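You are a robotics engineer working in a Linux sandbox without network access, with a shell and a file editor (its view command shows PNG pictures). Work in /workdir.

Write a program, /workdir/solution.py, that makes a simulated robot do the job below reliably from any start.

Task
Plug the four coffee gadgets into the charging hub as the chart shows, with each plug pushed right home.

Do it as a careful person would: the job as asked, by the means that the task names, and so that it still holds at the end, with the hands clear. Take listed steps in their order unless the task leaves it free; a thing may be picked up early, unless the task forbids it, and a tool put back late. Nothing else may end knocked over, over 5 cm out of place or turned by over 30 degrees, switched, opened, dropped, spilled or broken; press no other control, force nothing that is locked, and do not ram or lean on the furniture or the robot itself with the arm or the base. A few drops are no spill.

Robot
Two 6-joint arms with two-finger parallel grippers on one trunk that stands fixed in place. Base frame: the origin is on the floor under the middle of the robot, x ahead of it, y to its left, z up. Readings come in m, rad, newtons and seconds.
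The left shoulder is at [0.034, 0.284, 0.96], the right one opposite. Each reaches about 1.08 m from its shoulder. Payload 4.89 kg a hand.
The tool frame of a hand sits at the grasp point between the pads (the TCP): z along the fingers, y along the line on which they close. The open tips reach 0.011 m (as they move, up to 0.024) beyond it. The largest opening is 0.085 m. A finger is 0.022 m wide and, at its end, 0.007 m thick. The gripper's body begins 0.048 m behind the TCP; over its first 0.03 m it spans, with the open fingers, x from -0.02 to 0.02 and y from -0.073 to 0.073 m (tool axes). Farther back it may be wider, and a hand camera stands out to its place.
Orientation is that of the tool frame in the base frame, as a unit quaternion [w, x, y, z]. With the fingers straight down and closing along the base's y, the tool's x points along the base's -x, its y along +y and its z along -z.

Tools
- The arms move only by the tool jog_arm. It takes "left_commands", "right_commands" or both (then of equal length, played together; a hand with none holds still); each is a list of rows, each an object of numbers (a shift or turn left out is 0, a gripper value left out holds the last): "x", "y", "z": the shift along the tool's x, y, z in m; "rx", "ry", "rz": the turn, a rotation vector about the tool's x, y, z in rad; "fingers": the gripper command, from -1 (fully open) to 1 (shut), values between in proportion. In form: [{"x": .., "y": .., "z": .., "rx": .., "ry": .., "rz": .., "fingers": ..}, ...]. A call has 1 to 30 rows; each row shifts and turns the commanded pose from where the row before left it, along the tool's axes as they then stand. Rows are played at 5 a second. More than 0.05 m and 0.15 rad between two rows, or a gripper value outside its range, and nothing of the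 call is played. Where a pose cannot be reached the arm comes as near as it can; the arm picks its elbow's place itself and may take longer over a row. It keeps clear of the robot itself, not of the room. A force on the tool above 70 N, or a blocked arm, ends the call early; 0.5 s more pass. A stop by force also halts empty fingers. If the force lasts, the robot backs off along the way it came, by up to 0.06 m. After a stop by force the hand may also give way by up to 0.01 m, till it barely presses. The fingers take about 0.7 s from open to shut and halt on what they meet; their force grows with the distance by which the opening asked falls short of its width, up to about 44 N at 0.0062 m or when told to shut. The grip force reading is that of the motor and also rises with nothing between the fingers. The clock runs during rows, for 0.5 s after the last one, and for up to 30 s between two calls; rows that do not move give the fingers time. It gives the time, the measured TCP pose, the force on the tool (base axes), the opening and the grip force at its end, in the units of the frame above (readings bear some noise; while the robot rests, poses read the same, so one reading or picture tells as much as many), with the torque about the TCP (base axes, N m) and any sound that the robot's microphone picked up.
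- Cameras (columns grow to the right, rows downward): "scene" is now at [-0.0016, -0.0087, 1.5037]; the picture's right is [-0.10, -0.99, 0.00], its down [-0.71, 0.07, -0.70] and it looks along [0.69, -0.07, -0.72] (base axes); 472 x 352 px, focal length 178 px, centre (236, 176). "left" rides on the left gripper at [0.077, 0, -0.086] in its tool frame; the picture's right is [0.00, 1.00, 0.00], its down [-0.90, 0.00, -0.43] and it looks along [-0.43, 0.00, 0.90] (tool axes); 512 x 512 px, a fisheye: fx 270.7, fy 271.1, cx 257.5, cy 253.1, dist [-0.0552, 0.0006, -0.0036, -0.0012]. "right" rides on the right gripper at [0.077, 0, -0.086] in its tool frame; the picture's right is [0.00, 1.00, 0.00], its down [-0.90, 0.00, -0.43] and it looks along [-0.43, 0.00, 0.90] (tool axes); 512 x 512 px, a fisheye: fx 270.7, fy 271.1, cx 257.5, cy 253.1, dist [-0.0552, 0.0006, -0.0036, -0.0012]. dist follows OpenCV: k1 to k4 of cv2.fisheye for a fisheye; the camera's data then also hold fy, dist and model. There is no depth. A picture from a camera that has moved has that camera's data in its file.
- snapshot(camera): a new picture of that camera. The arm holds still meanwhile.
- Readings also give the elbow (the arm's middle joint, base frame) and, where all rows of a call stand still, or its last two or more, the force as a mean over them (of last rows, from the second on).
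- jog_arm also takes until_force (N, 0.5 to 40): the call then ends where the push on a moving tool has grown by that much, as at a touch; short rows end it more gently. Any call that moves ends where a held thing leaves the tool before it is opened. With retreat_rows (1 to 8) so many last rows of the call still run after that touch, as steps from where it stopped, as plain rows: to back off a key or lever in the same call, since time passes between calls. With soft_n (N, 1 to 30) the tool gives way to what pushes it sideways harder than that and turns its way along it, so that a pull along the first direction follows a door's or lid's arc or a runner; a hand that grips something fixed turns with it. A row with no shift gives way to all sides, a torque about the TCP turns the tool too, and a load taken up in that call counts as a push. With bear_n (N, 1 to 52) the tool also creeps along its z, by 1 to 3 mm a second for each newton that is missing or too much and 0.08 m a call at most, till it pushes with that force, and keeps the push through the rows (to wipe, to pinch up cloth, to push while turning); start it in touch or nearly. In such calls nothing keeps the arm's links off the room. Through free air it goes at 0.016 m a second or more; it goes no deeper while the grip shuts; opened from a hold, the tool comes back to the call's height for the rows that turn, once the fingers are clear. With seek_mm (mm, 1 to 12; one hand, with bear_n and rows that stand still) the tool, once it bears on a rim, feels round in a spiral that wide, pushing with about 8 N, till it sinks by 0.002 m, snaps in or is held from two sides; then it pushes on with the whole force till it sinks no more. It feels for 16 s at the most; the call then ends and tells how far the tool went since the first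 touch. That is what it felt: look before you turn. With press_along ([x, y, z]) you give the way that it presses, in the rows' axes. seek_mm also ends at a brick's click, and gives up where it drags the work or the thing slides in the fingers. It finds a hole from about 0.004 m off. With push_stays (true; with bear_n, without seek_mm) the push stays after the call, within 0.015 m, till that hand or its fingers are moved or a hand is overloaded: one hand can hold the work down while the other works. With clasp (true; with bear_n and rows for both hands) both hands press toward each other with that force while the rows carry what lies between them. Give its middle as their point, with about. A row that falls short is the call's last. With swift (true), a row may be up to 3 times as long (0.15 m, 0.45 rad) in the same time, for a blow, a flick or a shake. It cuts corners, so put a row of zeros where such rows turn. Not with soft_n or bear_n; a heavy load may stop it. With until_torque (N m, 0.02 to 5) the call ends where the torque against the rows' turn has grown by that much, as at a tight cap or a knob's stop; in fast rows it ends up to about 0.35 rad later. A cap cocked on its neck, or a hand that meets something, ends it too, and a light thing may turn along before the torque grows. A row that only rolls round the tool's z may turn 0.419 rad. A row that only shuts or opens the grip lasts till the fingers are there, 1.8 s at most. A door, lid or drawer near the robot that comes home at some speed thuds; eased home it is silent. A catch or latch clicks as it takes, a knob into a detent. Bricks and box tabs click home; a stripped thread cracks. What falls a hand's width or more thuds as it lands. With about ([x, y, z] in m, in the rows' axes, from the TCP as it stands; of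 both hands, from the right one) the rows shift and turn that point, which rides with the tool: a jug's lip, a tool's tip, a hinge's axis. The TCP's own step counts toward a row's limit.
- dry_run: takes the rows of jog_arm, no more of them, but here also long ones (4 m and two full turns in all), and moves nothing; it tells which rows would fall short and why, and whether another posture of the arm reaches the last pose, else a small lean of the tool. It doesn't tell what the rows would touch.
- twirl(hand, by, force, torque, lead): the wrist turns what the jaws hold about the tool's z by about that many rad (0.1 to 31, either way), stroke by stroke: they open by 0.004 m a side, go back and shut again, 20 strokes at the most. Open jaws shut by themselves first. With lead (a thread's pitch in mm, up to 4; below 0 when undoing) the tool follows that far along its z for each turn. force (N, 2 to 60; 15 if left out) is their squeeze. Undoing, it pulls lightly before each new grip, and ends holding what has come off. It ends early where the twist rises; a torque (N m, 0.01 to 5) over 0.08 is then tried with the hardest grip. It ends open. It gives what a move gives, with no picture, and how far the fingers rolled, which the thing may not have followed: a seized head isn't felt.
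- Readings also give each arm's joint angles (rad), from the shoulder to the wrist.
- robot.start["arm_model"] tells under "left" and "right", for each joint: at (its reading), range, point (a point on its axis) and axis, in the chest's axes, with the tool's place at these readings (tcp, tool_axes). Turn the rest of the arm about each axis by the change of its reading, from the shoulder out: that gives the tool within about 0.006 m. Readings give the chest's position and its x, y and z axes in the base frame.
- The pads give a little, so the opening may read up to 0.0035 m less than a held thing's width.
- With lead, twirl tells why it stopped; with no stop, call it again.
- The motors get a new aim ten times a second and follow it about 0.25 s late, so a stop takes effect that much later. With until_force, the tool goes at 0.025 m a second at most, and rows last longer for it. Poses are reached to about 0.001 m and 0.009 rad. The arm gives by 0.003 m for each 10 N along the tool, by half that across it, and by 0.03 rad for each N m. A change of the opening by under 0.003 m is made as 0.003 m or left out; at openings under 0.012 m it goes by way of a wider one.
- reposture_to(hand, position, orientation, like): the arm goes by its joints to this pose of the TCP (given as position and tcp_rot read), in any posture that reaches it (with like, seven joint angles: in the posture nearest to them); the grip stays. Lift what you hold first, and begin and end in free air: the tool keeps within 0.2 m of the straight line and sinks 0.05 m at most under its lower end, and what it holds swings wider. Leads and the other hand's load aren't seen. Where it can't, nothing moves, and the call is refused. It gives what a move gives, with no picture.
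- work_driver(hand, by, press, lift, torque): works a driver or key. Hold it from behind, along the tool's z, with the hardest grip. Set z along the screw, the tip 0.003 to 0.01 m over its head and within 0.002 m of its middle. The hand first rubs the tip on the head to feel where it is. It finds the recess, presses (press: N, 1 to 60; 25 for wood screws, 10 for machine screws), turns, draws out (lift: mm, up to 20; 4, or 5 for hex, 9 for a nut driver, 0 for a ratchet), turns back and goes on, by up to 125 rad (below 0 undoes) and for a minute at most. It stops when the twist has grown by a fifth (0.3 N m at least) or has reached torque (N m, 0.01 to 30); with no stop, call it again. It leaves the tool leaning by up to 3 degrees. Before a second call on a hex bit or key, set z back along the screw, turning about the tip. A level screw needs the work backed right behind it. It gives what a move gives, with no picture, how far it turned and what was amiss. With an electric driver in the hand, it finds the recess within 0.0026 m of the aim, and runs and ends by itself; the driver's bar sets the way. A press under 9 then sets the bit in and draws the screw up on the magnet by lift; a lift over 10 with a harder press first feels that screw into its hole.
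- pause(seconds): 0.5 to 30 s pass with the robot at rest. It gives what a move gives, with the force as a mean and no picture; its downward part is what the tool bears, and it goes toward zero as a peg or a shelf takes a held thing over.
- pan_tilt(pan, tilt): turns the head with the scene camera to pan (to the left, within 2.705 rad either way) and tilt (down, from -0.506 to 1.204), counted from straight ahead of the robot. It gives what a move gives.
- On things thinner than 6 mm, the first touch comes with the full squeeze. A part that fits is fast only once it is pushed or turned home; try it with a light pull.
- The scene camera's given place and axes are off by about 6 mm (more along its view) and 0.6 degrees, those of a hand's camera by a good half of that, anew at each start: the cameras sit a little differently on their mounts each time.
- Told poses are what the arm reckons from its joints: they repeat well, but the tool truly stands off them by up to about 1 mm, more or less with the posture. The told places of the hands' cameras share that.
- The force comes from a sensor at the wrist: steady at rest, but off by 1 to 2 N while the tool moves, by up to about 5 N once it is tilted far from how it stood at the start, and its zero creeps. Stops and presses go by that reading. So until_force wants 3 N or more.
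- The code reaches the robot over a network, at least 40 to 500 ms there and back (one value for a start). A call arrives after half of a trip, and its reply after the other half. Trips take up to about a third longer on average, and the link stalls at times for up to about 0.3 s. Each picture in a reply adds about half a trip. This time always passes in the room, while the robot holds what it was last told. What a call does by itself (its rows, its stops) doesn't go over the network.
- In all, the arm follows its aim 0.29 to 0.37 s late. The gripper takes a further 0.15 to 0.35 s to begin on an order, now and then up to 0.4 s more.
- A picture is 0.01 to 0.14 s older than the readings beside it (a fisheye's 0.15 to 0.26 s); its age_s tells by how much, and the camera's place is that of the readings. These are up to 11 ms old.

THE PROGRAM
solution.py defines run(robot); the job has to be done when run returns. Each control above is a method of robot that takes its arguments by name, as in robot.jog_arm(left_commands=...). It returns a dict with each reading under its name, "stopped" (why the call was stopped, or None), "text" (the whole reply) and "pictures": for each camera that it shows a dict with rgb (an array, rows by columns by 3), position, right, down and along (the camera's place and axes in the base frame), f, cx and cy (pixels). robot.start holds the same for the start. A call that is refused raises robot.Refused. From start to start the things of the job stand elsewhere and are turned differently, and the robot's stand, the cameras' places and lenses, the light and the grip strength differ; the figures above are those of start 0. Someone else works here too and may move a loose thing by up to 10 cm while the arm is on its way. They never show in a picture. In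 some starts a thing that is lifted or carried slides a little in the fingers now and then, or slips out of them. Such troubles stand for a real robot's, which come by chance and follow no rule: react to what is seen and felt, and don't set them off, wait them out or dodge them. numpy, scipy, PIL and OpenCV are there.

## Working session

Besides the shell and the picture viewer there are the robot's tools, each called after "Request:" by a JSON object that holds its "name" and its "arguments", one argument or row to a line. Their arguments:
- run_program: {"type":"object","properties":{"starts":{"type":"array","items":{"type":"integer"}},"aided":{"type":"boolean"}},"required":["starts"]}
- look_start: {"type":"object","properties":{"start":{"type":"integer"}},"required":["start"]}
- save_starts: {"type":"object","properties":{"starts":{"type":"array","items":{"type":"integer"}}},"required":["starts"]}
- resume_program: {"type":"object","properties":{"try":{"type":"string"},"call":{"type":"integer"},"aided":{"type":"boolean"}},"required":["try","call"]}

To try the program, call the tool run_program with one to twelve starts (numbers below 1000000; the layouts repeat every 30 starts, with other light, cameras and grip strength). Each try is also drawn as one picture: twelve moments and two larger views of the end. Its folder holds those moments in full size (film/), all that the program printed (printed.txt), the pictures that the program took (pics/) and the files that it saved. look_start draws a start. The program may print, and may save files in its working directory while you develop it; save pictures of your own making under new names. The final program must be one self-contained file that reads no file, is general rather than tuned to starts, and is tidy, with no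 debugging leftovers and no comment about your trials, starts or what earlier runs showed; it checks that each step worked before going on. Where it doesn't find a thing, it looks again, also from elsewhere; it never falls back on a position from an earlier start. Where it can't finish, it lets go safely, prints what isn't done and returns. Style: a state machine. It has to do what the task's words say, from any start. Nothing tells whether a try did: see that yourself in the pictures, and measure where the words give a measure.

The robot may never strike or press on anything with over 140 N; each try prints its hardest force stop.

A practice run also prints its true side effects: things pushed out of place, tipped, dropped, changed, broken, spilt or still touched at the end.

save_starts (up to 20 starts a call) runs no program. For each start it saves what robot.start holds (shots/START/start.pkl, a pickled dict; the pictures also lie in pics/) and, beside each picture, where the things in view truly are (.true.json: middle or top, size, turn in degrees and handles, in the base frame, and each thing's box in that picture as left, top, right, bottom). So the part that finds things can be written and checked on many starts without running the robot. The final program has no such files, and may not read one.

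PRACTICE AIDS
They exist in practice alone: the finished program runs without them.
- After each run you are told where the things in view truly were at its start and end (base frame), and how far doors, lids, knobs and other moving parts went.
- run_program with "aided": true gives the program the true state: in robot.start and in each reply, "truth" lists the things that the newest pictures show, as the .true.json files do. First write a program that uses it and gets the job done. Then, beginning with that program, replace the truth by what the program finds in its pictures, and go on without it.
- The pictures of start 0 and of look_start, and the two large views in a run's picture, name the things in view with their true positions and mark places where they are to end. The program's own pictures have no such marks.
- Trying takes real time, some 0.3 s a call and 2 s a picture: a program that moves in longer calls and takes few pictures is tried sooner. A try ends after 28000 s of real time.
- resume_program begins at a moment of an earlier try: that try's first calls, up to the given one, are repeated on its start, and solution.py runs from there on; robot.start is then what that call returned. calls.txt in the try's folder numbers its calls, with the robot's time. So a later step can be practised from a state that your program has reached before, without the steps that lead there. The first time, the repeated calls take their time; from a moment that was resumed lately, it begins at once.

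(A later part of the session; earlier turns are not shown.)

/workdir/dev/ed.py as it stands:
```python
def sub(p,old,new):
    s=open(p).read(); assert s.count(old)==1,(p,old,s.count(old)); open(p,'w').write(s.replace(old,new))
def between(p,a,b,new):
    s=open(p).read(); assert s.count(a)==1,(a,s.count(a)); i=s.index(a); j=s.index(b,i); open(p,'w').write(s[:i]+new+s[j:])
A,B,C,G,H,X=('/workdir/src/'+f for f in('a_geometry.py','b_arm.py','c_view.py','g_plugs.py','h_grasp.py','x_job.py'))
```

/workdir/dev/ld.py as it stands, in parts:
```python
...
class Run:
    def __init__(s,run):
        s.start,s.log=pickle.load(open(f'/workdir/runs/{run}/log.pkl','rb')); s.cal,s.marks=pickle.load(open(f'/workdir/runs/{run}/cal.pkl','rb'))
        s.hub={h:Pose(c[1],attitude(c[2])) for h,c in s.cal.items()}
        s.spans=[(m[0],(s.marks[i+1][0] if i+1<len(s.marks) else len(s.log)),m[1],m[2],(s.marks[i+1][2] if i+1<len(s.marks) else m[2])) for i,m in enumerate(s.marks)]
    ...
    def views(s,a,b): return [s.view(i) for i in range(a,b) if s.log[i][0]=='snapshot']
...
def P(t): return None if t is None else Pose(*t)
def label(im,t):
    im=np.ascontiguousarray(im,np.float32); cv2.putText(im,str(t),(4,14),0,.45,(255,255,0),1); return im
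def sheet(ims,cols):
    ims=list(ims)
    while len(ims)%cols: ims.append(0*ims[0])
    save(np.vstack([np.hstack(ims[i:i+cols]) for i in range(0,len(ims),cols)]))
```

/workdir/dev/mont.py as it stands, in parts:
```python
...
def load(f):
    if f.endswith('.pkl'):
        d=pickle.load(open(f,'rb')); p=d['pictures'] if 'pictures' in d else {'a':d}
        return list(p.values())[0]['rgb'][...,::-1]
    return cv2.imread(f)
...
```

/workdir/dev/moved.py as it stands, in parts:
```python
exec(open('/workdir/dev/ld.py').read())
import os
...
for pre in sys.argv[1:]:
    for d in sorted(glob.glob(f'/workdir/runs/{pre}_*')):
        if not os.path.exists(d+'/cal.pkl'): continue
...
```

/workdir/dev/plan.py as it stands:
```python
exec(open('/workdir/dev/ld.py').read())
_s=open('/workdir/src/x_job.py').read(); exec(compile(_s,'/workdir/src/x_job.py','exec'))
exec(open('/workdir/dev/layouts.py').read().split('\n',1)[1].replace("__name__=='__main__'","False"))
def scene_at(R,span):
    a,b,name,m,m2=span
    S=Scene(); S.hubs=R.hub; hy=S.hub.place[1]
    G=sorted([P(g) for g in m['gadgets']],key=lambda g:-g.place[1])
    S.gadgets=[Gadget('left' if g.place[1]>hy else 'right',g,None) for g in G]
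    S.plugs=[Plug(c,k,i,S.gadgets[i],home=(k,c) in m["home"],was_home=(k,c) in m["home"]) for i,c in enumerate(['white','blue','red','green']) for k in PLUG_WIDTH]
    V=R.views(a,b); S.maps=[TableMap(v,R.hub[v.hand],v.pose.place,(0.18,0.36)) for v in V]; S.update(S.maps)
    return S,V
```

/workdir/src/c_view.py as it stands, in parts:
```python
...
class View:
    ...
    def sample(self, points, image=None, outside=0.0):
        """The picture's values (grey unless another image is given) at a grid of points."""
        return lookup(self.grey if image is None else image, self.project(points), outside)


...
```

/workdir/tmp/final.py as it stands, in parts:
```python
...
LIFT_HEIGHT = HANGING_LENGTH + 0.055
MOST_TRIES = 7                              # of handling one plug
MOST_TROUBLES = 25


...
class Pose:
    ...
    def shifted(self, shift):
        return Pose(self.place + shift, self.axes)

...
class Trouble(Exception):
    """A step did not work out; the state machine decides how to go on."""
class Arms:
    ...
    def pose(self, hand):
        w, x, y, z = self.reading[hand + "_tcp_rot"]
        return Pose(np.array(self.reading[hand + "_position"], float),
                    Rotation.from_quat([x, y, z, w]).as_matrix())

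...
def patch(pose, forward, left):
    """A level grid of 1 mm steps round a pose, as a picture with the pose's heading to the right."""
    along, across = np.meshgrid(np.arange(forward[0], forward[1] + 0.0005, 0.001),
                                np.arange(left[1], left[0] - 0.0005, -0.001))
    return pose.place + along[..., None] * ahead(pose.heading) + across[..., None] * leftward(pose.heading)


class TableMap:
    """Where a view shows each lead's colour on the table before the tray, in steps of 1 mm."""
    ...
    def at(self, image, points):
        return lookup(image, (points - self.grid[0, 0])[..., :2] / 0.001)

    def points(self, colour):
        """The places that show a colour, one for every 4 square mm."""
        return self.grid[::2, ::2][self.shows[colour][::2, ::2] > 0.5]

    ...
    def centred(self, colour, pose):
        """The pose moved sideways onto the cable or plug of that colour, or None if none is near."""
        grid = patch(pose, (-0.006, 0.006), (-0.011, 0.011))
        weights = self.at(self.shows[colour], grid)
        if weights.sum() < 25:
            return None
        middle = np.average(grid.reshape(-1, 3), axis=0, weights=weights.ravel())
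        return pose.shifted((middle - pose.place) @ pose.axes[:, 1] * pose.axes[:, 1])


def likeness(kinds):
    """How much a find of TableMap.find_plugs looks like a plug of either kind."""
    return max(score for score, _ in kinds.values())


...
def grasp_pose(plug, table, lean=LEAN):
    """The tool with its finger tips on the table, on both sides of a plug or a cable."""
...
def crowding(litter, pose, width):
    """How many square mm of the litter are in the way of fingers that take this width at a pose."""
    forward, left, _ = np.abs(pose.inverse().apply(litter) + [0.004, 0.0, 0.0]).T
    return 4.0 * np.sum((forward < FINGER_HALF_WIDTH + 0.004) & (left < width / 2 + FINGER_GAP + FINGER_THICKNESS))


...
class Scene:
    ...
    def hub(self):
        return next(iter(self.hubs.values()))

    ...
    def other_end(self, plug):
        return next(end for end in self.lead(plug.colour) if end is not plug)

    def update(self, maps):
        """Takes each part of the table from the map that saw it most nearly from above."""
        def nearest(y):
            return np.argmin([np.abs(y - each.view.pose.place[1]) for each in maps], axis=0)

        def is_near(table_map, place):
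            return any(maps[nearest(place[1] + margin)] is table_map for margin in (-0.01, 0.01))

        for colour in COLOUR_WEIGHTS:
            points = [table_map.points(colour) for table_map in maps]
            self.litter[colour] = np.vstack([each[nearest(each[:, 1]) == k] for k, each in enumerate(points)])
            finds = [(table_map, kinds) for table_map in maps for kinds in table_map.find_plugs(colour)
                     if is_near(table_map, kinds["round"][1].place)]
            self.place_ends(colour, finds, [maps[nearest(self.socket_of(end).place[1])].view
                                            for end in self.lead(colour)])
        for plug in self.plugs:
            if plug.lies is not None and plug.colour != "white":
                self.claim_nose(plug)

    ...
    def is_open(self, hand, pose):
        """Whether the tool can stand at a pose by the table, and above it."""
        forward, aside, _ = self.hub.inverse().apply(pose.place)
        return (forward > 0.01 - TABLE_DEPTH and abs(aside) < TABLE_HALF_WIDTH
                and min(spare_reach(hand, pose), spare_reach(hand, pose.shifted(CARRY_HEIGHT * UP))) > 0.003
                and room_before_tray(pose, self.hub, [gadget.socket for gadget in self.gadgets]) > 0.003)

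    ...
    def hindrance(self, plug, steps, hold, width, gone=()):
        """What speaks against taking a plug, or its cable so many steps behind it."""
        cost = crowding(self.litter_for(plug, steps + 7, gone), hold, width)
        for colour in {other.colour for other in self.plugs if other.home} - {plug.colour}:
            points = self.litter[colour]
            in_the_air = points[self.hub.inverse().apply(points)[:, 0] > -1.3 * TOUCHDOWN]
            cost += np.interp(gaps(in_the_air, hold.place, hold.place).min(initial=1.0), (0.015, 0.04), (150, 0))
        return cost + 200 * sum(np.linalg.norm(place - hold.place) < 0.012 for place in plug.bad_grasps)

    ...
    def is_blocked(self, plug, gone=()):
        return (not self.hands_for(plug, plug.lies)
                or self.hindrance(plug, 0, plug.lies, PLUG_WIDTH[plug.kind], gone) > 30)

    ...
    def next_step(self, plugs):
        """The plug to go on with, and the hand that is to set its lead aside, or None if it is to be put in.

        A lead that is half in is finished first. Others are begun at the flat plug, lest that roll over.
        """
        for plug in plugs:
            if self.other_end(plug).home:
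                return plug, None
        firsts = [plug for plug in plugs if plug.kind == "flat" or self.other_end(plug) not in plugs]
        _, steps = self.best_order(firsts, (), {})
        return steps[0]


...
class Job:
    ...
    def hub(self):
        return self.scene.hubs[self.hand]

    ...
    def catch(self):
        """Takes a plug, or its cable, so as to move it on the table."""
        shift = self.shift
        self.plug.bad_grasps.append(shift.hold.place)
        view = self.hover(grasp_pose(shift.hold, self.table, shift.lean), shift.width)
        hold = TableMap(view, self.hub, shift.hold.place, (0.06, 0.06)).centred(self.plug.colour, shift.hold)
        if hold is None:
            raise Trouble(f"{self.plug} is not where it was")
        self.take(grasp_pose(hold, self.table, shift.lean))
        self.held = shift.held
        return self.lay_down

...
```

Request:
{"name": "run_program", "arguments": {
  "starts": [150,151,152,153,154,155,156,157,158,159,160,161]
}}

```text
start 150: the program ran to its end; ended at 933 s after 432 calls; force stops 0; side effects: none; picture: runs/023_start150/film.png
truly, at the start (base frame, m): white lead middle [0.666, -0.045, 0.742]; flat white plug middle [0.785, -0.021, 0.745], turned -97.0 degrees; round white plug middle [0.775, -0.1, 0.746], turned -97.0 degrees; blue lead middle [0.663, 0.27, 0.744]; flat blue plug middle [0.773, 0.328, 0.745], turned -80.0 degrees; round blue plug middle [0.784, 0.247, 0.746], turned -84.0 degrees; red lead middle [0.636, -0.336, 0.742]; flat red plug middle [0.748, -0.285, 0.745], turned -85.0 degrees; round red plug middle [0.755, -0.365, 0.746], turned -85.0 degrees; green lead middle [0.697, 0.173, 0.742]; flat green plug middle [0.819, 0.172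, 0.745], turned -109.0 degrees; round green plug middle [0.793, 0.097, 0.746], turned -109.0 degrees; bean grinder middle [0.897, -0.339, 0.86], turned -85.0 degrees; mug warmer middle [0.916, -0.198, 0.787], turned -86.0 degrees
truly, at the end (base frame, m): white lead middle [0.745, 0.206, 0.76]; flat white plug middle [0.851, 0.066, 0.785], turned 90.0 degrees; round white plug middle [0.852, 0.352, 0.783], turned 90.0 degrees; blue lead middle [0.739, 0.129, 0.775]; flat blue plug middle [0.851, 0.022, 0.785], turned -90.0 degrees; round blue plug middle [0.852, 0.193, 0.783], turned 91.0 degrees; red lead middle [0.737, -0.107, 0.757]; flat red plug middle [0.851, -0.022, 0.785], turned -90.0 degrees; round red plug middle [0.852, -0.198, 0.783], turned -90.0 degrees; green lead middle [0.743, -0.201, 0.758]; flat green plug middle [0.851, -0.066, 0.785], turned -90.0 degrees; round green plug middle [0.852, -0.342, 0.784], turned -89.0 degrees; bean grinder middle [0.923, -0.342, 0.861], turned -90.0 degrees; milk frother middle [0.923, 0.352, 0.885], turned -90.0 degrees
All eight plugs are home.
fw^l fr rr fg rg [224 carry: ght hand's move was TEST z0.10 left the tool] rg fb rb fw [333 lay_out: eft hand's move was TEST z0.58 left the tool] ~fw fw rw real 1774

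start 151: the program ran to its end; ended at 1010 s after 497 calls; force stops 0; side effects: none; picture: runs/023_start151/film.png
truly, at the start (base frame, m): white lead middle [0.644, 0.059, 0.744]; flat white plug middle [0.761, 0.023, 0.746], turned -127.0 degrees; round white plug middle [0.714, -0.041, 0.746], turned -126.0 degrees; blue lead middle [0.636, 0.238, 0.743]; flat blue plug middle [0.737, 0.308, 0.745], turned -74.0 degrees; round blue plug middle [0.757, 0.23, 0.747], turned -73.0 degrees; red lead middle [0.614, -0.234, 0.741]; flat red plug middle [0.736, -0.248, 0.745], turned -116.0 degrees; round red plug middle [0.701, -0.32, 0.746], turned -116.0 degrees; green lead middle [0.681, 0.121, 0.743]; flat green plug middle [0.796, 0.164, 0.745], turned -88.0 degrees; round green plug middle [0.798, 0.085, 0.746], turned -89.0 degrees
truly, at the end (base frame, m): white lead middle [0.748, 0.23, 0.768]; flat white plug middle [0.851, 0.066, 0.785], turned -90.0 degrees; round white plug middle [0.852, 0.34, 0.783], turned 90.0 degrees; blue lead middle [0.737, 0.11, 0.759]; flat blue plug middle [0.851, 0.022, 0.784], turned 90.0 degrees; round blue plug middle [0.852, 0.204, 0.783], turned 90.0 degrees; red lead middle [0.738, -0.114, 0.756]; flat red plug middle [0.851, -0.022, 0.785], turned -90.0 degrees; round red plug middle [0.852, -0.216, 0.783], turned -90.0 degrees; green lead middle [0.744, -0.207, 0.758]; flat green plug middle [0.851, -0.067, 0.785], turned -89.0 degrees; round green plug middle [0.852, -0.35, 0.783], turned -90.0 degrees; bean grinder middle [0.923, -0.35, 0.861], turned -90.0 degrees; milk frother middle [0.923, 0.34, 0.885], turned -90.0 degrees
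All eight plugs are home.
<fool 2 -0.05> fw^l fr rr [168 line_up: t for the round red plug is not where it was] (back 12.2) rr fg [242 lift_clear: ght hand's move was TEST z0.59 left the tool] ~fg fg ~rg rg [335 carry: ght hand's move was TEST z0.08 left the tool] rg fb rb fw rw real 1929

start 152: the program ran to its end; ended at 1031 s after 487 calls; force stops 0; side effects: none; picture: runs/023_start152/film.png
truly, at the start (base frame, m): white lead middle [0.65, 0.033, 0.742]; flat white plug middle [0.759, 0.084, 0.745], turned -83.0 degrees; round white plug middle [0.771, 0.002, 0.746], turned -83.0 degrees; blue lead middle [0.689, 0.366, 0.742]; flat blue plug middle [0.808, 0.337, 0.745], turned -123.0 degrees; round blue plug middle [0.764, 0.27, 0.746], turned -123.0 degrees; red lead middle [0.694, -0.249, 0.742]; flat red plug middle [0.815, -0.267, 0.745], turned -118.0 degrees; round red plug middle [0.778, -0.338, 0.746], turned -118.0 degrees; green lead middle [0.695, 0.083, 0.743]; flat green plug middle [0.808, 0.129, 0.745], turned -87.0 degrees; round green plug middle [0.813, 0.049, 0.746], turned -87.0 degrees; bean grinder middle [0.917, -0.293, 0.861], turned -89.0 degrees; mug warmer middle [0.889, -0.141, 0.786], turned -91.0 degrees
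truly, at the end (base frame, m): white lead middle [0.749, 0.283, 0.768]; flat white plug middle [0.851, 0.116, 0.785], turned -90.0 degrees; round white plug middle [0.852, 0.396, 0.783], turned 90.0 degrees; blue lead middle [0.738, 0.178, 0.774]; flat blue plug middle [0.851, 0.072, 0.785], turned -90.0 degrees; round blue plug middle [0.852, 0.239, 0.783], turned 90.0 degrees; red lead middle [0.737, -0.056, 0.757]; flat red plug middle [0.851, 0.028, 0.785], turned -90.0 degrees; round red plug middle [0.852, -0.14, 0.783], turned -90.0 degrees; green lead middle [0.731, -0.218, 0.756]; flat green plug middle [0.779, -0.073, 0.753], turned -94.0 degrees; round green plug middle [0.852, -0.293, 0.782], turned -90.0 degrees; bean grinder middle [0.923, -0.293, 0.861], turned -90.0 degrees; milk frother middle [0.923, 0.396, 0.885], turned -90.0 degrees
Not plugged in: the flat green plug.
fg^r [105 lift_clear: ght hand's move was TEST z0.54 left the tool] fw^l fr rr fg [208 lift_clear: ; the commanded pose is now the measured one] fg [232 lay_out: eft hand's move was TEST z0.59 left the tool] ~fg [246 catch: the flat green plug is not where it was] ~fg [260 catch: the flat green plug is not where it was] ~fg fg (back 11.2) ~rg rg fb rb fw rw real 1929

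start 153: the program ran to its end; ended at 849 s after 409 calls; force stops 0; side effects: none; picture: runs/023_start153/film.png
truly, at the start (base frame, m): white lead middle [0.679, 0.003, 0.742]; flat white plug middle [0.794, 0.044, 0.745], turned -89.0 degrees; round white plug middle [0.795, -0.036, 0.746], turned -89.0 degrees; blue lead middle [0.559, 0.328, 0.725]; flat blue plug middle [0.671, 0.355, 0.746], turned -96.0 degrees; round blue plug middle [0.67, 0.264, 0.746], turned -105.0 degrees; red lead middle [0.597, -0.29, 0.74]; flat red plug middle [0.676, -0.197, 0.745], turned -59.0 degrees; round red plug middle [0.717, -0.265, 0.746], turned -59.0 degrees; green lead middle [0.643, 0.244, 0.743]; flat green plug middle [0.765, 0.251, 0.745], turned -107.0 degrees; round green plug middle [0.742, 0.174, 0.746], turned -107.0 degrees; bean grinder middle [0.896, -0.255, 0.86], turned -92.0 degrees
truly, at the end (base frame, m): white lead middle [0.746, 0.325, 0.771]; flat white plug middle [0.851, 0.166, 0.785], turned -90.0 degrees; round white plug middle [0.852, 0.45, 0.783], turned 90.0 degrees; blue lead middle [0.749, 0.258, 0.772]; flat blue plug middle [0.851, 0.122, 0.785], turned -91.0 degrees; round blue plug middle [0.852, 0.314, 0.783], turned 90.0 degrees; red lead middle [0.737, -0.002, 0.757]; flat red plug middle [0.851, 0.078, 0.785], turned -90.0 degrees; round red plug middle [0.852, -0.088, 0.783], turned -90.0 degrees; green lead middle [0.744, -0.107, 0.757]; flat green plug middle [0.851, 0.034, 0.785], turned -90.0 degrees; round green plug middle [0.852, -0.254, 0.783], turned -90.0 degrees; milk frother middle [0.923, 0.45, 0.885], turned -90.0 degrees; bean grinder middle [0.923, -0.254, 0.861], turned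 -90.0 degrees
All eight plugs are home.
fw^l fr [134 lay_out: ght hand's move was TEST z0.59 left the tool] fr rr fg [216 lay_out: eft hand's move was TEST z0.59 left the tool] fg rg fb rb fw rw real 1624

start 154: the program ran to its end; ended at 989 s after 475 calls; force stops 0; side effects: none; picture: runs/023_start154/film.png
truly, at the start (base frame, m): white lead middle [0.662, 0.021, 0.744]; flat white plug middle [0.774, 0.071, 0.745], turned -84.0 degrees; round white plug middle [0.78, -0.009, 0.746], turned -86.0 degrees; blue lead middle [0.585, 0.406, 0.738]; flat blue plug middle [0.705, 0.389, 0.745], turned -117.0 degrees; round blue plug middle [0.67, 0.318, 0.746], turned -117.0 degrees; red lead middle [0.573, -0.312, 0.733]; flat red plug middle [0.67, -0.24, 0.746], turned -74.0 degrees; round red plug middle [0.693, -0.315, 0.746], turned -73.0 degrees; green lead middle [0.637, 0.154, 0.742]; flat green plug middle [0.739, 0.222, 0.745], turned -75.0 degrees; round green plug middle [0.759, 0.145, 0.746], turned -75.0 degrees; milk frother middle [0.896, 0.406, 0.884], turned -92.0 degrees
truly, at the end (base frame, m): white lead middle [0.751, 0.288, 0.766]; flat white plug middle [0.851, 0.116, 0.785], turned -90.0 degrees; round white plug middle [0.852, 0.407, 0.783], turned 90.0 degrees; blue lead middle [0.737, 0.184, 0.774]; flat blue plug middle [0.851, 0.072, 0.785], turned -90.0 degrees; round blue plug middle [0.852, 0.25, 0.783], turned 90.0 degrees; red lead middle [0.736, -0.057, 0.757]; flat red plug middle [0.851, 0.028, 0.785], turned -90.0 degrees; round red plug middle [0.852, -0.149, 0.783], turned -90.0 degrees; green lead middle [0.743, -0.148, 0.756]; flat green plug middle [0.851, -0.016, 0.785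], turned -90.0 degrees; round green plug middle [0.852, -0.282, 0.783], turned -90.0 degrees; milk frother middle [0.923, 0.407, 0.885], turned -90.0 degrees; bean grinder middle [0.923, -0.282, 0.861], turned -90.0 degrees
All eight plugs are home.
fw^l [104 lift_clear: eft hand's move was TEST z0.59 left the tool] fb^l ~fg fr^r fg rg fw rw fb [318 lift_clear: eft hand's move was TEST z0.23 left the tool] fb rb fr [396 lift_clear: the fingers do not hold the flat red plug] fr rr real 1934

start 155: the program ran to its end; ended at 1069 s after 450 calls; force stops 0; side effects: none; picture: runs/023_start155/film.png
truly, at the start (base frame, m): white lead middle [0.643, -0.012, 0.742]; flat white plug middle [0.726, 0.077, 0.745], turned -62.0 degrees; round white plug middle [0.763, 0.007, 0.746], turned -62.0 degrees; blue lead middle [0.59, 0.424, 0.737]; flat blue plug middle [0.704, 0.466, 0.745], turned -89.0 degrees; round blue plug middle [0.706, 0.387, 0.746], turned -89.0 degrees; red lead middle [0.673, -0.293, 0.742]; flat red plug middle [0.766, -0.213, 0.745], turned -68.0 degrees; round red plug middle [0.796, -0.287, 0.746], turned -68.0 degrees; green lead middle [0.692, 0.261, 0.742]; flat green plug middle [0.807, 0.303, 0.745], turned -89.0 degrees; round green plug middle [0.809, 0.223, 0.746], turned -89.0 degrees; milk frother middle [0.919, 0.447, 0.885], turned -85.0 degrees; coffee scale middle [0.91, 0.299, 0.788], turned -98.0 degrees; bean grinder middle [0.89, -0.227, 0.86], turned -90.0 degrees
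truly, at the end (base frame, m): white lead middle [0.747, 0.329, 0.768]; flat white plug middle [0.851, 0.166, 0.785], turned -90.0 degrees; round white plug middle [0.852, 0.447, 0.783], turned 90.0 degrees; blue lead middle [0.738, 0.234, 0.774]; flat blue plug middle [0.851, 0.122, 0.785], turned -90.0 degrees; round blue plug middle [0.852, 0.299, 0.783], turned 90.0 degrees; red lead middle [0.737, -0.003, 0.757]; flat red plug middle [0.851, 0.078, 0.785], turned -90.0 degrees; round red plug middle [0.852, -0.091, 0.783], turned -90.0 degrees; green lead middle [0.741, -0.094, 0.757]; flat green plug middle [0.851, 0.034, 0.785], turned -90.0 degrees; milk frother middle [0.923, 0.447, 0.885], turned -90.0 degrees
All eight plugs are home.
<fool 0 0.05> fw^l fr rr [163 carry: ght hand's move was TEST z0.10 left the tool] rr fg rg [244 carry: ght hand's move was TEST z0.10 left the tool] rg fb rb fw rw [382 line_up: for the round white plug is not where it was] (back 11.5) rw real 1944

start 156: the program ran to its end; ended at 1111 s after 455 calls; force stops 0; side effects: none; picture: runs/023_start156/film.png
truly, at the start (base frame, m): white lead middle [0.685, 0.15, 0.742]; flat white plug middle [0.804, 0.123, 0.745], turned -122.0 degrees; round white plug middle [0.762, 0.055, 0.746], turned -122.0 degrees; blue lead middle [0.657, 0.434, 0.742]; flat blue plug middle [0.779, 0.425, 0.745], turned -113.0 degrees; round blue plug middle [0.748, 0.352, 0.746], turned -113.0 degrees; red lead middle [0.635, -0.251, 0.742]; flat red plug middle [0.723, -0.167, 0.745], turned -66.0 degrees; round red plug middle [0.756, -0.24, 0.746], turned -66.0 degrees; green lead middle [0.652, 0.252, 0.743]; flat green plug middle [0.766, 0.295, 0.745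], turned -88.0 degrees; round green plug middle [0.768, 0.214, 0.746], turned -89.0 degrees; milk frother middle [0.903, 0.448, 0.885], turned -87.0 degrees; coffee scale middle [0.898, 0.305, 0.787], turned -91.0 degrees
truly, at the end (base frame, m): white lead middle [0.749, 0.333, 0.768]; flat white plug middle [0.851, 0.166, 0.785], turned -90.0 degrees; round white plug middle [0.852, 0.447, 0.783], turned 90.0 degrees; blue lead middle [0.738, 0.239, 0.774]; flat blue plug middle [0.851, 0.122, 0.785], turned -90.0 degrees; round blue plug middle [0.852, 0.306, 0.783], turned 90.0 degrees; red lead middle [0.737, -0.015, 0.756]; flat red plug middle [0.851, 0.078, 0.785], turned -90.0 degrees; round red plug middle [0.852, -0.116, 0.783], turned -90.0 degrees; green lead middle [0.745, -0.108, 0.757]; flat green plug middle [0.851, 0.034, 0.785], turned -90.0 degrees; round green plug middle [0.852, -0.256, 0.783], turned -90.0 degrees; milk frother middle [0.923, 0.447, 0.885], turned -90.0 degrees; bean grinder middle [0.923, -0.256, 0.861], turned -90.0 degrees
All eight plugs are home.
<fool 2 -0.05> fw^l fr rr [169 line_up: t for the round red plug is not where it was] (back 12.0) rr fg rg [273 carry: ght hand's move was TEST z0.10 left the tool] rg fb rb [352 carry: eft hand's move was TEST z0.08 left the tool] rb fw rw real 1910

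start 157: the program ran to its end; ended at 927 s after 450 calls; force stops 0; side effects: none; picture: runs/023_start157/film.png
truly, at the start (base frame, m): white lead middle [0.689, -0.067, 0.743]; flat white plug middle [0.807, -0.038, 0.745], turned -93.0 degrees; round white plug middle [0.804, -0.118, 0.746], turned -99.0 degrees; blue lead middle [0.64, 0.337, 0.742]; flat blue plug middle [0.758, 0.368, 0.745], turned -94.0 degrees; round blue plug middle [0.752, 0.288, 0.746], turned -95.0 degrees; red lead middle [0.647, -0.236, 0.742]; flat red plug middle [0.758, -0.192, 0.745], turned -88.0 degrees; round red plug middle [0.766, -0.27, 0.746], turned -89.0 degrees; green lead middle [0.642, 0.151, 0.742]; flat green plug middle [0.763, 0.17, 0.745], turned -100.0 degrees; round green plug middle [0.748, 0.092, 0.746], turned -100.0 degrees
truly, at the end (base frame, m): white lead middle [0.746, 0.226, 0.77]; flat white plug middle [0.851, 0.066, 0.785], turned -90.0 degrees; round white plug middle [0.852, 0.335, 0.783], turned 90.0 degrees; blue lead middle [0.734, 0.103, 0.763]; flat blue plug middle [0.851, 0.022, 0.785], turned 90.0 degrees; round blue plug middle [0.852, 0.195, 0.783], turned 92.0 degrees; red lead middle [0.737, -0.105, 0.756]; flat red plug middle [0.851, -0.022, 0.785], turned -90.0 degrees; round red plug middle [0.852, -0.194, 0.783], turned -90.0 degrees; green lead middle [0.743, -0.202, 0.757]; flat green plug middle [0.851, -0.066, 0.785], turned -90.0 degrees; round green plug middle [0.852, -0.344, 0.783], turned -90.0 degrees; bean grinder middle [0.923, -0.344, 0.861], turned -90.0 degrees; milk frother middle [0.923, 0.335, 0.885], turned -90.0 degrees
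All eight plugs are home.
<fool 3 0.02> fw^l fr rr fg rg [216 carry: ght hand's move was TEST z0.09 left the tool] rg [240 line_up: for the round green plug is not where it was] (back 12.2) rg fb [313 lay_out: eft hand's move was TEST z0.38 left the tool] rb fb fw rw real 1871

start 158: the program ran to its end; ended at 1291 s after 632 calls; force stops 0; side effects: none; picture: runs/023_start158/film.png
truly, at the start (base frame, m): white lead middle [0.678, -0.046, 0.743]; flat white plug middle [0.794, -0.008, 0.745], turned -91.0 degrees; round white plug middle [0.793, -0.088, 0.746], turned -91.0 degrees; blue lead middle [0.584, 0.26, 0.735]; flat blue plug middle [0.704, 0.316, 0.745], turned -82.0 degrees; round blue plug middle [0.698, 0.217, 0.746], turned -90.0 degrees; red lead middle [0.626, -0.256, 0.742]; flat red plug middle [0.744, -0.224, 0.745], turned -94.0 degrees; round red plug middle [0.738, -0.303, 0.746], turned -94.0 degrees; green lead middle [0.624, 0.082, 0.742]; flat green plug middle [0.737, 0.129, 0.745], turned -81.0 degrees; round green plug middle [0.741, 0.049, 0.747], turned -85.0 degrees; milk frother middle [0.914, 0.352, 0.885], turned -83.0 degrees; coffee scale middle [0.902, 0.203, 0.788], turned -83.0 degrees
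truly, at the end (base frame, m): white lead middle [0.75, 0.235, 0.767]; flat white plug middle [0.851, 0.066, 0.785], turned -90.0 degrees; round white plug middle [0.852, 0.351, 0.783], turned 90.0 degrees; blue lead middle [0.739, 0.14, 0.774]; flat blue plug middle [0.851, 0.022, 0.785], turned -90.0 degrees; round blue plug middle [0.852, 0.209, 0.783], turned 90.0 degrees; red lead middle [0.742, -0.119, 0.763]; flat red plug middle [0.851, -0.022, 0.785], turned 90.0 degrees; round red plug middle [0.852, -0.183, 0.783], turned -90.0 degrees; green lead middle [0.742, -0.198, 0.756]; flat green plug middle [0.851, -0.066, 0.785], turned -90.0 degrees; round green plug middle [0.852, -0.353, 0.783], turned -90.0 degrees; bean grinder middle [0.923, -0.354, 0.861], turned -90.0 degrees; milk frother middle [0.923, 0.351, 0.885], turned -90.0 degrees
All eight plugs are home.
<fool 2 -0.05> fw^l fr [143 lay_out: ght hand's move was TEST z0.34 left the tool] rr [172 line_up: t for the round red plug is not where it was] (back 11.5) fr rr fg [281 lay_out: ght hand's move was TEST z0.59 left the tool] >rg [297 catch: something is under the fingers] ~fg [311 catch: the flat green plug is not where it was] ~fg [329 catch: the fingers do not hold the flat green plug] ~fg fr ~fg fg [433 push_home: lat green plug does not snap into its socket] (back 16.7) fg rg fb rb fw rw real 2608

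start 159: the program ran to its end; ended at 947 s after 455 calls; force stops 0; side effects: none; picture: runs/023_start159/film.png
truly, at the start (base frame, m): white lead middle [0.672, -0.154, 0.743]; flat white plug middle [0.754, -0.061, 0.745], turned -64.0 degrees; round white plug middle [0.789, -0.133, 0.746], turned -63.0 degrees; blue lead middle [0.684, 0.355, 0.743]; flat blue plug middle [0.794, 0.411, 0.745], turned -82.0 degrees; round blue plug middle [0.803, 0.33, 0.746], turned -81.0 degrees; red lead middle [0.699, -0.204, 0.742]; flat red plug middle [0.817, -0.176, 0.745], turned -95.0 degrees; round red plug middle [0.809, -0.256, 0.746], turned -95.0 degrees; green lead middle [0.685, 0.19, 0.743]; flat green plug middle [0.804, 0.172, 0.745], turned -118.0 degrees; round green plug middle [0.768, 0.1, 0.746], turned -117.0 degrees; bean grinder middle [0.897, -0.361, 0.86], turned -94.0 degrees; milk frother middle [0.915, 0.319, 0.885], turned -94.0 degrees; coffee scale middle [0.905, 0.177, 0.788], turned -86.0 degrees; mug warmer middle [0.905, -0.197, 0.787], turned -86.0 degrees
truly, at the end (base frame, m): white lead middle [0.743, 0.217, 0.77]; flat white plug middle [0.851, 0.066, 0.785], turned -90.0 degrees; round white plug middle [0.852, 0.32, 0.783], turned 90.0 degrees; blue lead middle [0.768, 0.148, 0.78]; flat blue plug middle [0.851, 0.022, 0.785], turned -90.0 degrees; round blue plug middle [0.852, 0.186, 0.783], turned 90.0 degrees; red lead middle [0.737, -0.13, 0.774]; flat red plug middle [0.851, -0.022, 0.785], turned 90.0 degrees; round red plug middle [0.852, -0.198, 0.783], turned -90.0 degrees; green lead middle [0.745, -0.21, 0.757]; flat green plug middle [0.851, -0.066, 0.785], turned -89.0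 degrees; round green plug middle [0.852, -0.359, 0.783], turned -89.0 degrees; bean grinder middle [0.923, -0.359, 0.861], turned -90.0 degrees; milk frother middle [0.923, 0.32, 0.885], turned -90.0 degrees
All eight plugs are home.
fw^l fr [140 lay_out: ght hand's move was TEST z0.45 left the tool] ~fr fr rr fg rg fb [298 lift_clear: eft hand's move was TEST z0.29 left the tool] >fb fb rb fw rw real 1816

start 160: the program ran to its end; ended at 926 s after 450 calls; force stops 0; side effects: none; picture: runs/023_start160/film.png
truly, at the start (base frame, m): white lead middle [0.667, -0.196, 0.742]; flat white plug middle [0.746, -0.103, 0.745], turned -60.0 degrees; round white plug middle [0.787, -0.172, 0.746], turned -60.0 degrees; blue lead middle [0.664, 0.353, 0.742]; flat blue plug middle [0.786, 0.35, 0.745], turned -111.0 degrees; round blue plug middle [0.758, 0.275, 0.746], turned -111.0 degrees; red lead middle [0.672, -0.38, 0.742]; flat red plug middle [0.751, -0.287, 0.745], turned -60.0 degrees; round red plug middle [0.792, -0.355, 0.746], turned -60.0 degrees; green lead middle [0.692, 0.054, 0.742]; flat green plug middle [0.77, 0.147, 0.745], turned -59.0 degrees; round green plug middle [0.811, 0.079, 0.746], turned -59.0 degrees; coffee scale middle [0.914, 0.205, 0.788], turned -86.0 degrees; bean grinder middle [0.919, -0.344, 0.861], turned -90.0 degrees
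truly, at the end (base frame, m): white lead middle [0.75, 0.237, 0.767]; flat white plug middle [0.851, 0.066, 0.785], turned -90.0 degrees; round white plug middle [0.852, 0.358, 0.783], turned 90.0 degrees; blue lead middle [0.738, 0.138, 0.774]; flat blue plug middle [0.851, 0.022, 0.785], turned -90.0 degrees; round blue plug middle [0.852, 0.205, 0.783], turned 90.0 degrees; red lead middle [0.736, -0.097, 0.757]; flat red plug middle [0.851, -0.022, 0.785], turned -90.0 degrees; round red plug middle [0.852, -0.178, 0.783], turned -90.0 degrees; green lead middle [0.743, -0.201, 0.757]; flat green plug middle [0.851, -0.066, 0.785], turned -90.0 degrees; round green plug middle [0.852, -0.344, 0.783], turned -90.0 degrees; bean grinder middle [0.923, -0.344, 0.861], turned -90.0 degrees; milk frother middle [0.923, 0.358, 0.885], turned -90.0 degrees
All eight plugs are home.
<fool 2 -0.02> fg^r fb rb fw rw fr rr [274 carry: ght hand's move was TEST z0.10 left the tool] rr [298 line_up: t for the round red plug is not where it was] (back 12.2) rr [346 carry: ght hand's move was TEST z0.09 left the tool] rr fg rg real 1757

start 161: the program ran to its end; ended at 1185 s after 540 calls; force stops 0; side effects: none; picture: runs/023_start161/film.png
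truly, at the start (base frame, m): white lead middle [0.633, -0.115, 0.742]; flat white plug middle [0.733, -0.044, 0.745], turned -73.0 degrees; round white plug middle [0.756, -0.12, 0.746], turned -73.0 degrees; blue lead middle [0.58, 0.256, 0.734]; flat blue plug middle [0.688, 0.31, 0.746], turned -83.0 degrees; round blue plug middle [0.698, 0.232, 0.746], turned -83.0 degrees; red lead middle [0.631, -0.347, 0.742]; flat red plug middle [0.727, -0.272, 0.745], turned -71.0 degrees; round red plug middle [0.753, -0.347, 0.746], turned -71.0 degrees; green lead middle [0.691, 0.094, 0.742]; flat green plug middle [0.808, 0.129, 0.745], turned -93.0 degrees; round green plug middle [0.805, 0.049, 0.746], turned -93.0 degrees; milk frother middle [0.911, 0.344, 0.885], turned -88.0 degrees; coffee scale middle [0.896, 0.195, 0.787], turned -84.0 degrees
truly, at the end (base frame, m): white lead middle [0.748, 0.232, 0.767]; flat white plug middle [0.851, 0.066, 0.785], turned -90.0 degrees; round white plug middle [0.852, 0.345, 0.783], turned 90.0 degrees; blue lead middle [0.738, 0.129, 0.775]; flat blue plug middle [0.851, 0.022, 0.785], turned -90.0 degrees; round blue plug middle [0.852, 0.191, 0.783], turned 91.0 degrees; red lead middle [0.737, -0.097, 0.757]; flat red plug middle [0.851, -0.022, 0.785], turned -90.0 degrees; round red plug middle [0.852, -0.185, 0.783], turned -90.0 degrees; green lead middle [0.712, -0.263, 0.751]; flat green plug middle [0.772, -0.083, 0.745], turned -27.0 degrees; round green plug middle [0.852, -0.346, 0.783], turned -87.0 degrees; bean grinder middle [0.923, -0.345, 0.861], turned -90.0 degrees; milk frother middle [0.923, 0.345, 0.885], turned -90.0 degrees
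Not plugged in: the flat green plug.
fw^l fr rr fg [197 lay_out: ght hand's move was TEST z0.59 left the tool] fb rb fw rw [307 carry: eft hand's move was TEST z0.10 left the tool] rw ~rg ~fg [366 catch: the flat green plug is not where it was] ~fg [380 catch: the flat green plug is not where it was] ~fg [394 catch: the flat green plug is not where it was] ~fg [408 catch: the flat green plug is not where it was] ~fg ~fg ~rg ~rg rg real 2137
```

```bash
cd /workdir && python dev/story.py 023_start152:4:13 023_start161:3:6 023_start161:9:21
```

```text
(no output)
```

View /workdir/tmp/m.png

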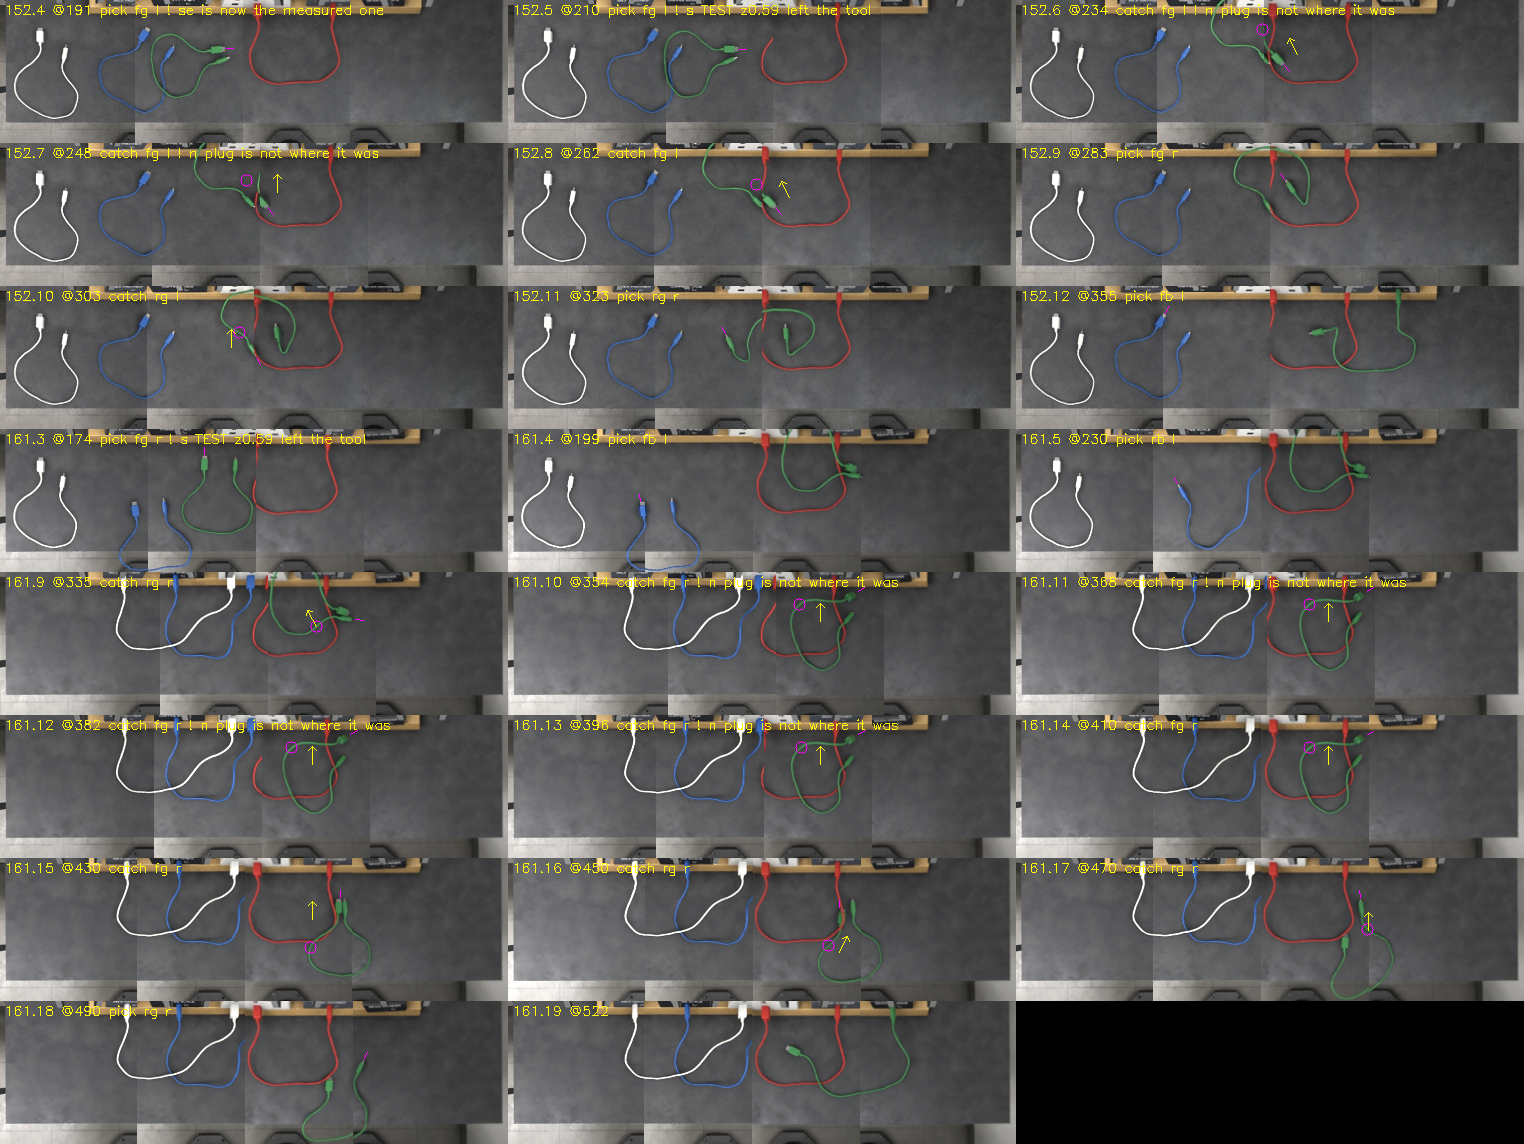

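```bash
cd /workdir && cat > dev/pinches.py <<'E'
exec(open('/workdir/dev/ld.py').read())
ims=[]
for run in sys.argv[1:]:
    R=Run(run)
    for a,b,name,m,m2 in R.spans:
        if name=='catch' and m['note']:
            v=R.views(a,b)
            if not v: continue
            v=v[0]; hold=P(m['shift'][0]); g=patch(hold,(-0.075,0.075),(-0.06,0.06)); im=v.sample(g,v.rgb); im=cv2.resize(im*min(2.5,85/np.median(im)),None,fx=2,fy=2)
            cv2.rectangle(im,(138,98),(162,142),(255,0,255),1); ims.append(label(im,f"{run[9:]} @{a} {m['note'][-18:]}"))
sheet(ims,5)
E
python dev/pinches.py 023_start152 023_start158 023_start161
```

```text
(no output)
```

View /workdir/tmp/m.png

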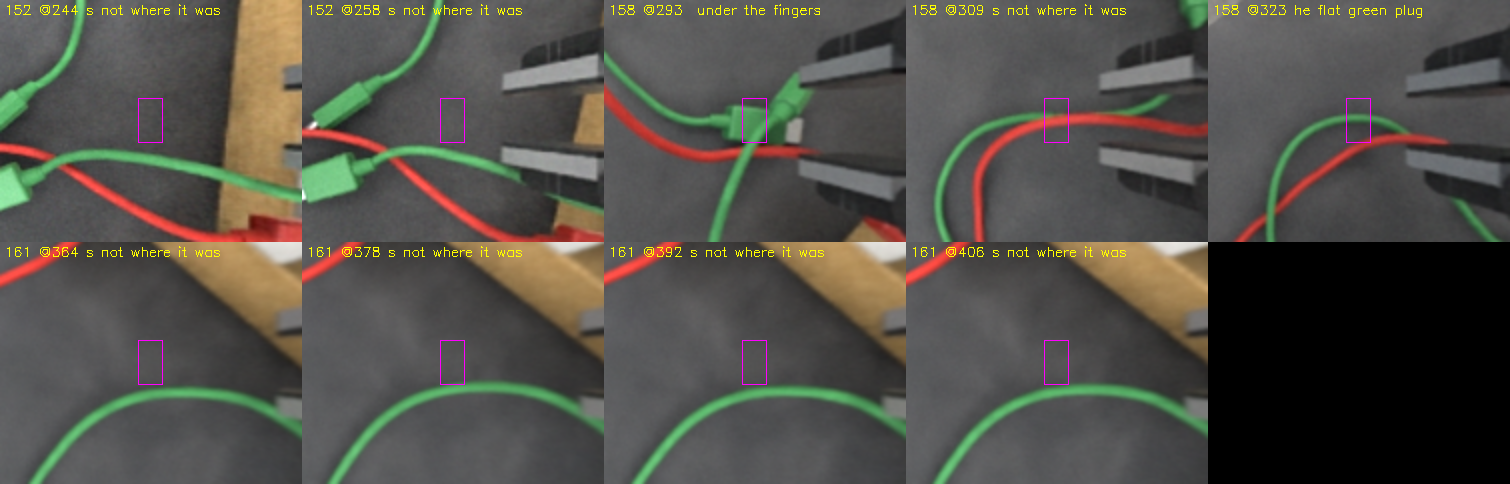

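```bash
cd /workdir && python - <<'E'
exec(open('dev/ed.py').read())
sub(A,"MOST_TRIES = 7                              # of handling one plug\nMOST_TROUBLES = 25\n","MOST_TRIES = 14                             # of handling one plug\nMOST_TROUBLES = 35\n")
between(G,"        grid = patch(pose, (-0.006, 0.006), (-0.011, 0.011))","\n\ndef likeness","""        for within in (0.011, 0.018, 0.025):
            grid = patch(pose, (-0.006, 0.006), (-within, within))
            weights = self.at(self.shows[colour], grid)
            if weights.sum() > 35:
                middle = np.average(grid.reshape(-1, 3), axis=0, weights=weights.ravel())
                return pose.shifted((middle - pose.place) @ pose.axes[:, 1] * pose.axes[:, 1])
        return None
""")
sub(X,"""        for colour in {other.colour for other in self.plugs if other.home} - {plug.colour}:
""","""        for colour in self.fixed_leads(plug):
""")
sub(X,"""    def update(self, maps):
""",'''    def fixed_leads(self, plug):
        """The colours of the other leads that have a plug in a socket."""
        return {other.colour for other in self.plugs if other.home} - {plug.colour}

    def update(self, maps):
''')
sub(X,"""        hold = TableMap(view, self.hub, shift.hold.place, (0.06, 0.06)).centred(self.plug.colour, shift.hold)
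        if hold is None:
            raise Trouble(f"{self.plug} is not where it was")
""","""        table_map = TableMap(view, self.hub, shift.hold.place, (0.06, 0.06))
        hold = table_map.centred(self.plug.colour, shift.hold)
        if hold is None:
            raise Trouble(f"{self.plug} is not where it was")
        for colour in self.scene.fixed_leads(self.plug):
            if crowding(table_map.points(colour), hold, shift.width) > 30:
                raise Trouble(f"the {colour} lead would be caught with {self.plug}")
        if not self.scene.is_open(self.hand, grasp_pose(hold, self.table, shift.lean)):
            raise Trouble(f"there is no room to take {self.plug}")
""")
between(X,"        A lead that is half in is finished first.","        _, steps =",'''        A lead that is half in is finished first. Others are begun at the flat plug, lest that roll over,
        unless several tries have not freed it.
        """
        for plug in plugs:
            if self.other_end(plug).home:
                return plug, None
        ranked = sorted(plugs, key=lambda plug: plug.tries * self.is_blocked(plug) + 2.5 * (plug.kind == "round"))
        firsts = [plug for rank, plug in enumerate(ranked) if self.other_end(plug) not in ranked[:rank]]
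''')
E
cat src/[a-y]_*.py > tmp/final.py; python dev/lint.py tmp/final.py; python dev/order.py $(seq 0 29) | cut -c1-70 | paste - - -
cat > tmp/cen.py <<'E'
exec(open('/workdir/dev/ld.py').read())
import os
for pre in ('018','019','020','021','022','023'):
  for d in sorted(glob.glob(f'/workdir/runs/{pre}_*')):
    cal,marks=pickle.load(open(d+'/cal.pkl','rb'))
    if not any(m[1]=='catch' for m in marks): continue
    R=Run(os.path.basename(d))
    for a,b,name,m,m2 in R.spans:
        if name=='catch' and R.views(a,b):
            v=R.views(a,b)[0]; hold=P(m['shift'][0]); T=TableMap(v,R.hub[v.hand],hold.place,(0.06,0.06)); c=m['plug'][1]; h=T.centred(c,hold)
            w=T.at(T.shows[c],patch(hold,(-0.006,0.006),(-0.011,0.011))).sum()
            cr=None if h is None else {k[0]:int(crowding(T.points(k),h,m['shift'][1])) for k in {q[1] for q in m['home']}-{c}}
            off=None if h is None else round(1000*(h.place-hold.place)@hold.axes[:,1],1)
            if h is None or w<42 or abs(off)>5 or any(cr.values()) or m['note']: print(d[14:],a,c,int(w),off,cr,(m['note'] or '')[-22:])
E
python tmp/cen.py
```

```text
unused def run
1536 lines
0 ['w^l', 'rr', 'gr', 'bl', 'wl'] 1.3	1 ['w^l', 'rr', 'gr', 'bl', 'wl'] 1.8	2 ['g^r', 'w^l', 'bl', 'wl', 'rr', 'gr'] 1.5
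3 ['w^l', 'rr', 'gl', 'bl', 'wl'] 1.3	4 ['w^l', 'rr', 'gr', 'bl', 'wl'] 1.5	5 ['w^l', 'rr', 'gl', 'bl', 'wl'] 1.3
6 ['w^l', 'rr', 'gl', 'bl', 'wl'] 1.2	7 ['w^l', 'rr', 'gr', 'bl', 'wl'] 1.5	8 ['w^l', 'rr', 'gr', 'bl', 'wl'] 1.7
9 ['w^l', 'rr', 'gr', 'bl', 'wl'] 1.5	10 ['g^r', 'bl', 'wl', 'rr', 'gr'] 1.2	11 ['w^l', 'rr', 'gr', 'bl', 'wl'] 1.5
12 ['w^l', 'rr', 'gr', 'b!l', 'wl'] 1.5	13 ['g^r', 'bl', 'wl', 'rr', 'gr'] 1.5	14 ['g^r', 'bl', 'wl', 'rr', 'gr'] 1.5
15 ['w^l', 'rr', 'gl', 'bl', 'wl'] 1.0	16 ['w^l', 'rr', 'gr', 'bl', 'wl'] 1.5	17 ['g^r', 'bl', 'wl', 'rr', 'gr'] 1.5
18 ['w^l', 'rr', 'gr', 'bl', 'wl'] 1.5	19 ['g^r', 'w^l', 'bl', 'wl', 'rr', 'gr'] 1.6	20 ['w^l', 'rr', 'gr', 'bl', 'wl'] 1.5
21 ['w^l', 'rr', 'gr', 'bl', 'wl'] 1.7	22 ['w^l', 'rr', 'gr', 'bl', 'wl'] 1.5	23 ['w^l', 'rr', 'gl', 'bl', 'wl'] 1.2
24 ['g^r', 'bl', 'wl', 'rr', 'gr'] 1.3	25 ['w^l', 'rr', 'gr', 'bl', 'wl'] 1.5	26 ['g^r', 'w^l', 'bl', 'wl', 'rr', 'gr'] 1.7
27 ['g^r', 'bl', 'wl', 'rr', 'gr'] 1.4	28 ['g^r', 'w^l', 'bl', 'wl', 'rr', 'gr'] 1.6	29 ['w^l', 'rr', 'gr', 'bl', 'wl'] 1.4
018_start71 258 green 58 -1.7 {'r': 0, 'b': 0, 'w': 96} 
018_start71 276 white 83 -3.3 {'r': 0, 'b': 208} g is under the fingers
018_start79 251 red 1 -14.5 {'g': 0, 'b': 0} ug is not where it was
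018_start79 263 red 70 -6.8 {'g': 0, 'b': 0} 
018_start83 257 white 46 -0.6 {'g': 0, 'r': 0, 'b': 32} 
018_start87 503 blue 70 -6.0 {'g': 0, 'r': 0, 'w': 0} 
023_start152 244 green 0 -19.3 {'r': 0} ug is not where it was
023_start152 258 green 0 -16.5 {'r': 20} ug is not where it was
023_start152 272 green 27 -11.8 {'r': 88} 
023_start158 293 green 230 -2.3 {'r': 136} g is under the fingers
023_start158 309 green 4 None None ug is not where it was
023_start158 323 green 49 1.2 {'r': 56} ld the flat green plug
023_start158 341 green 53 0.5 {'r': 96} 
023_start161 364 green 0 -15.6 {'r': 0, 'b': 0, 'w': 0} ug is not where it was
023_start161 378 green 14 -13.0 {'r': 0, 'b': 0, 'w': 0} ug is not where it was
023_start161 392 green 0 -15.0 {'r': 0, 'b': 0, 'w': 0} ug is not where it was
023_start161 406 green 3 -14.3 {'r': 0, 'b': 0, 'w': 0} ug is not where it was
023_start161 420 green 39 -9.9 {'r': 0, 'b': 0, 'w': 0} 
023_start161 440 green 57 -0.1 {'r': 16, 'b': 0, 'w': 0} 
```

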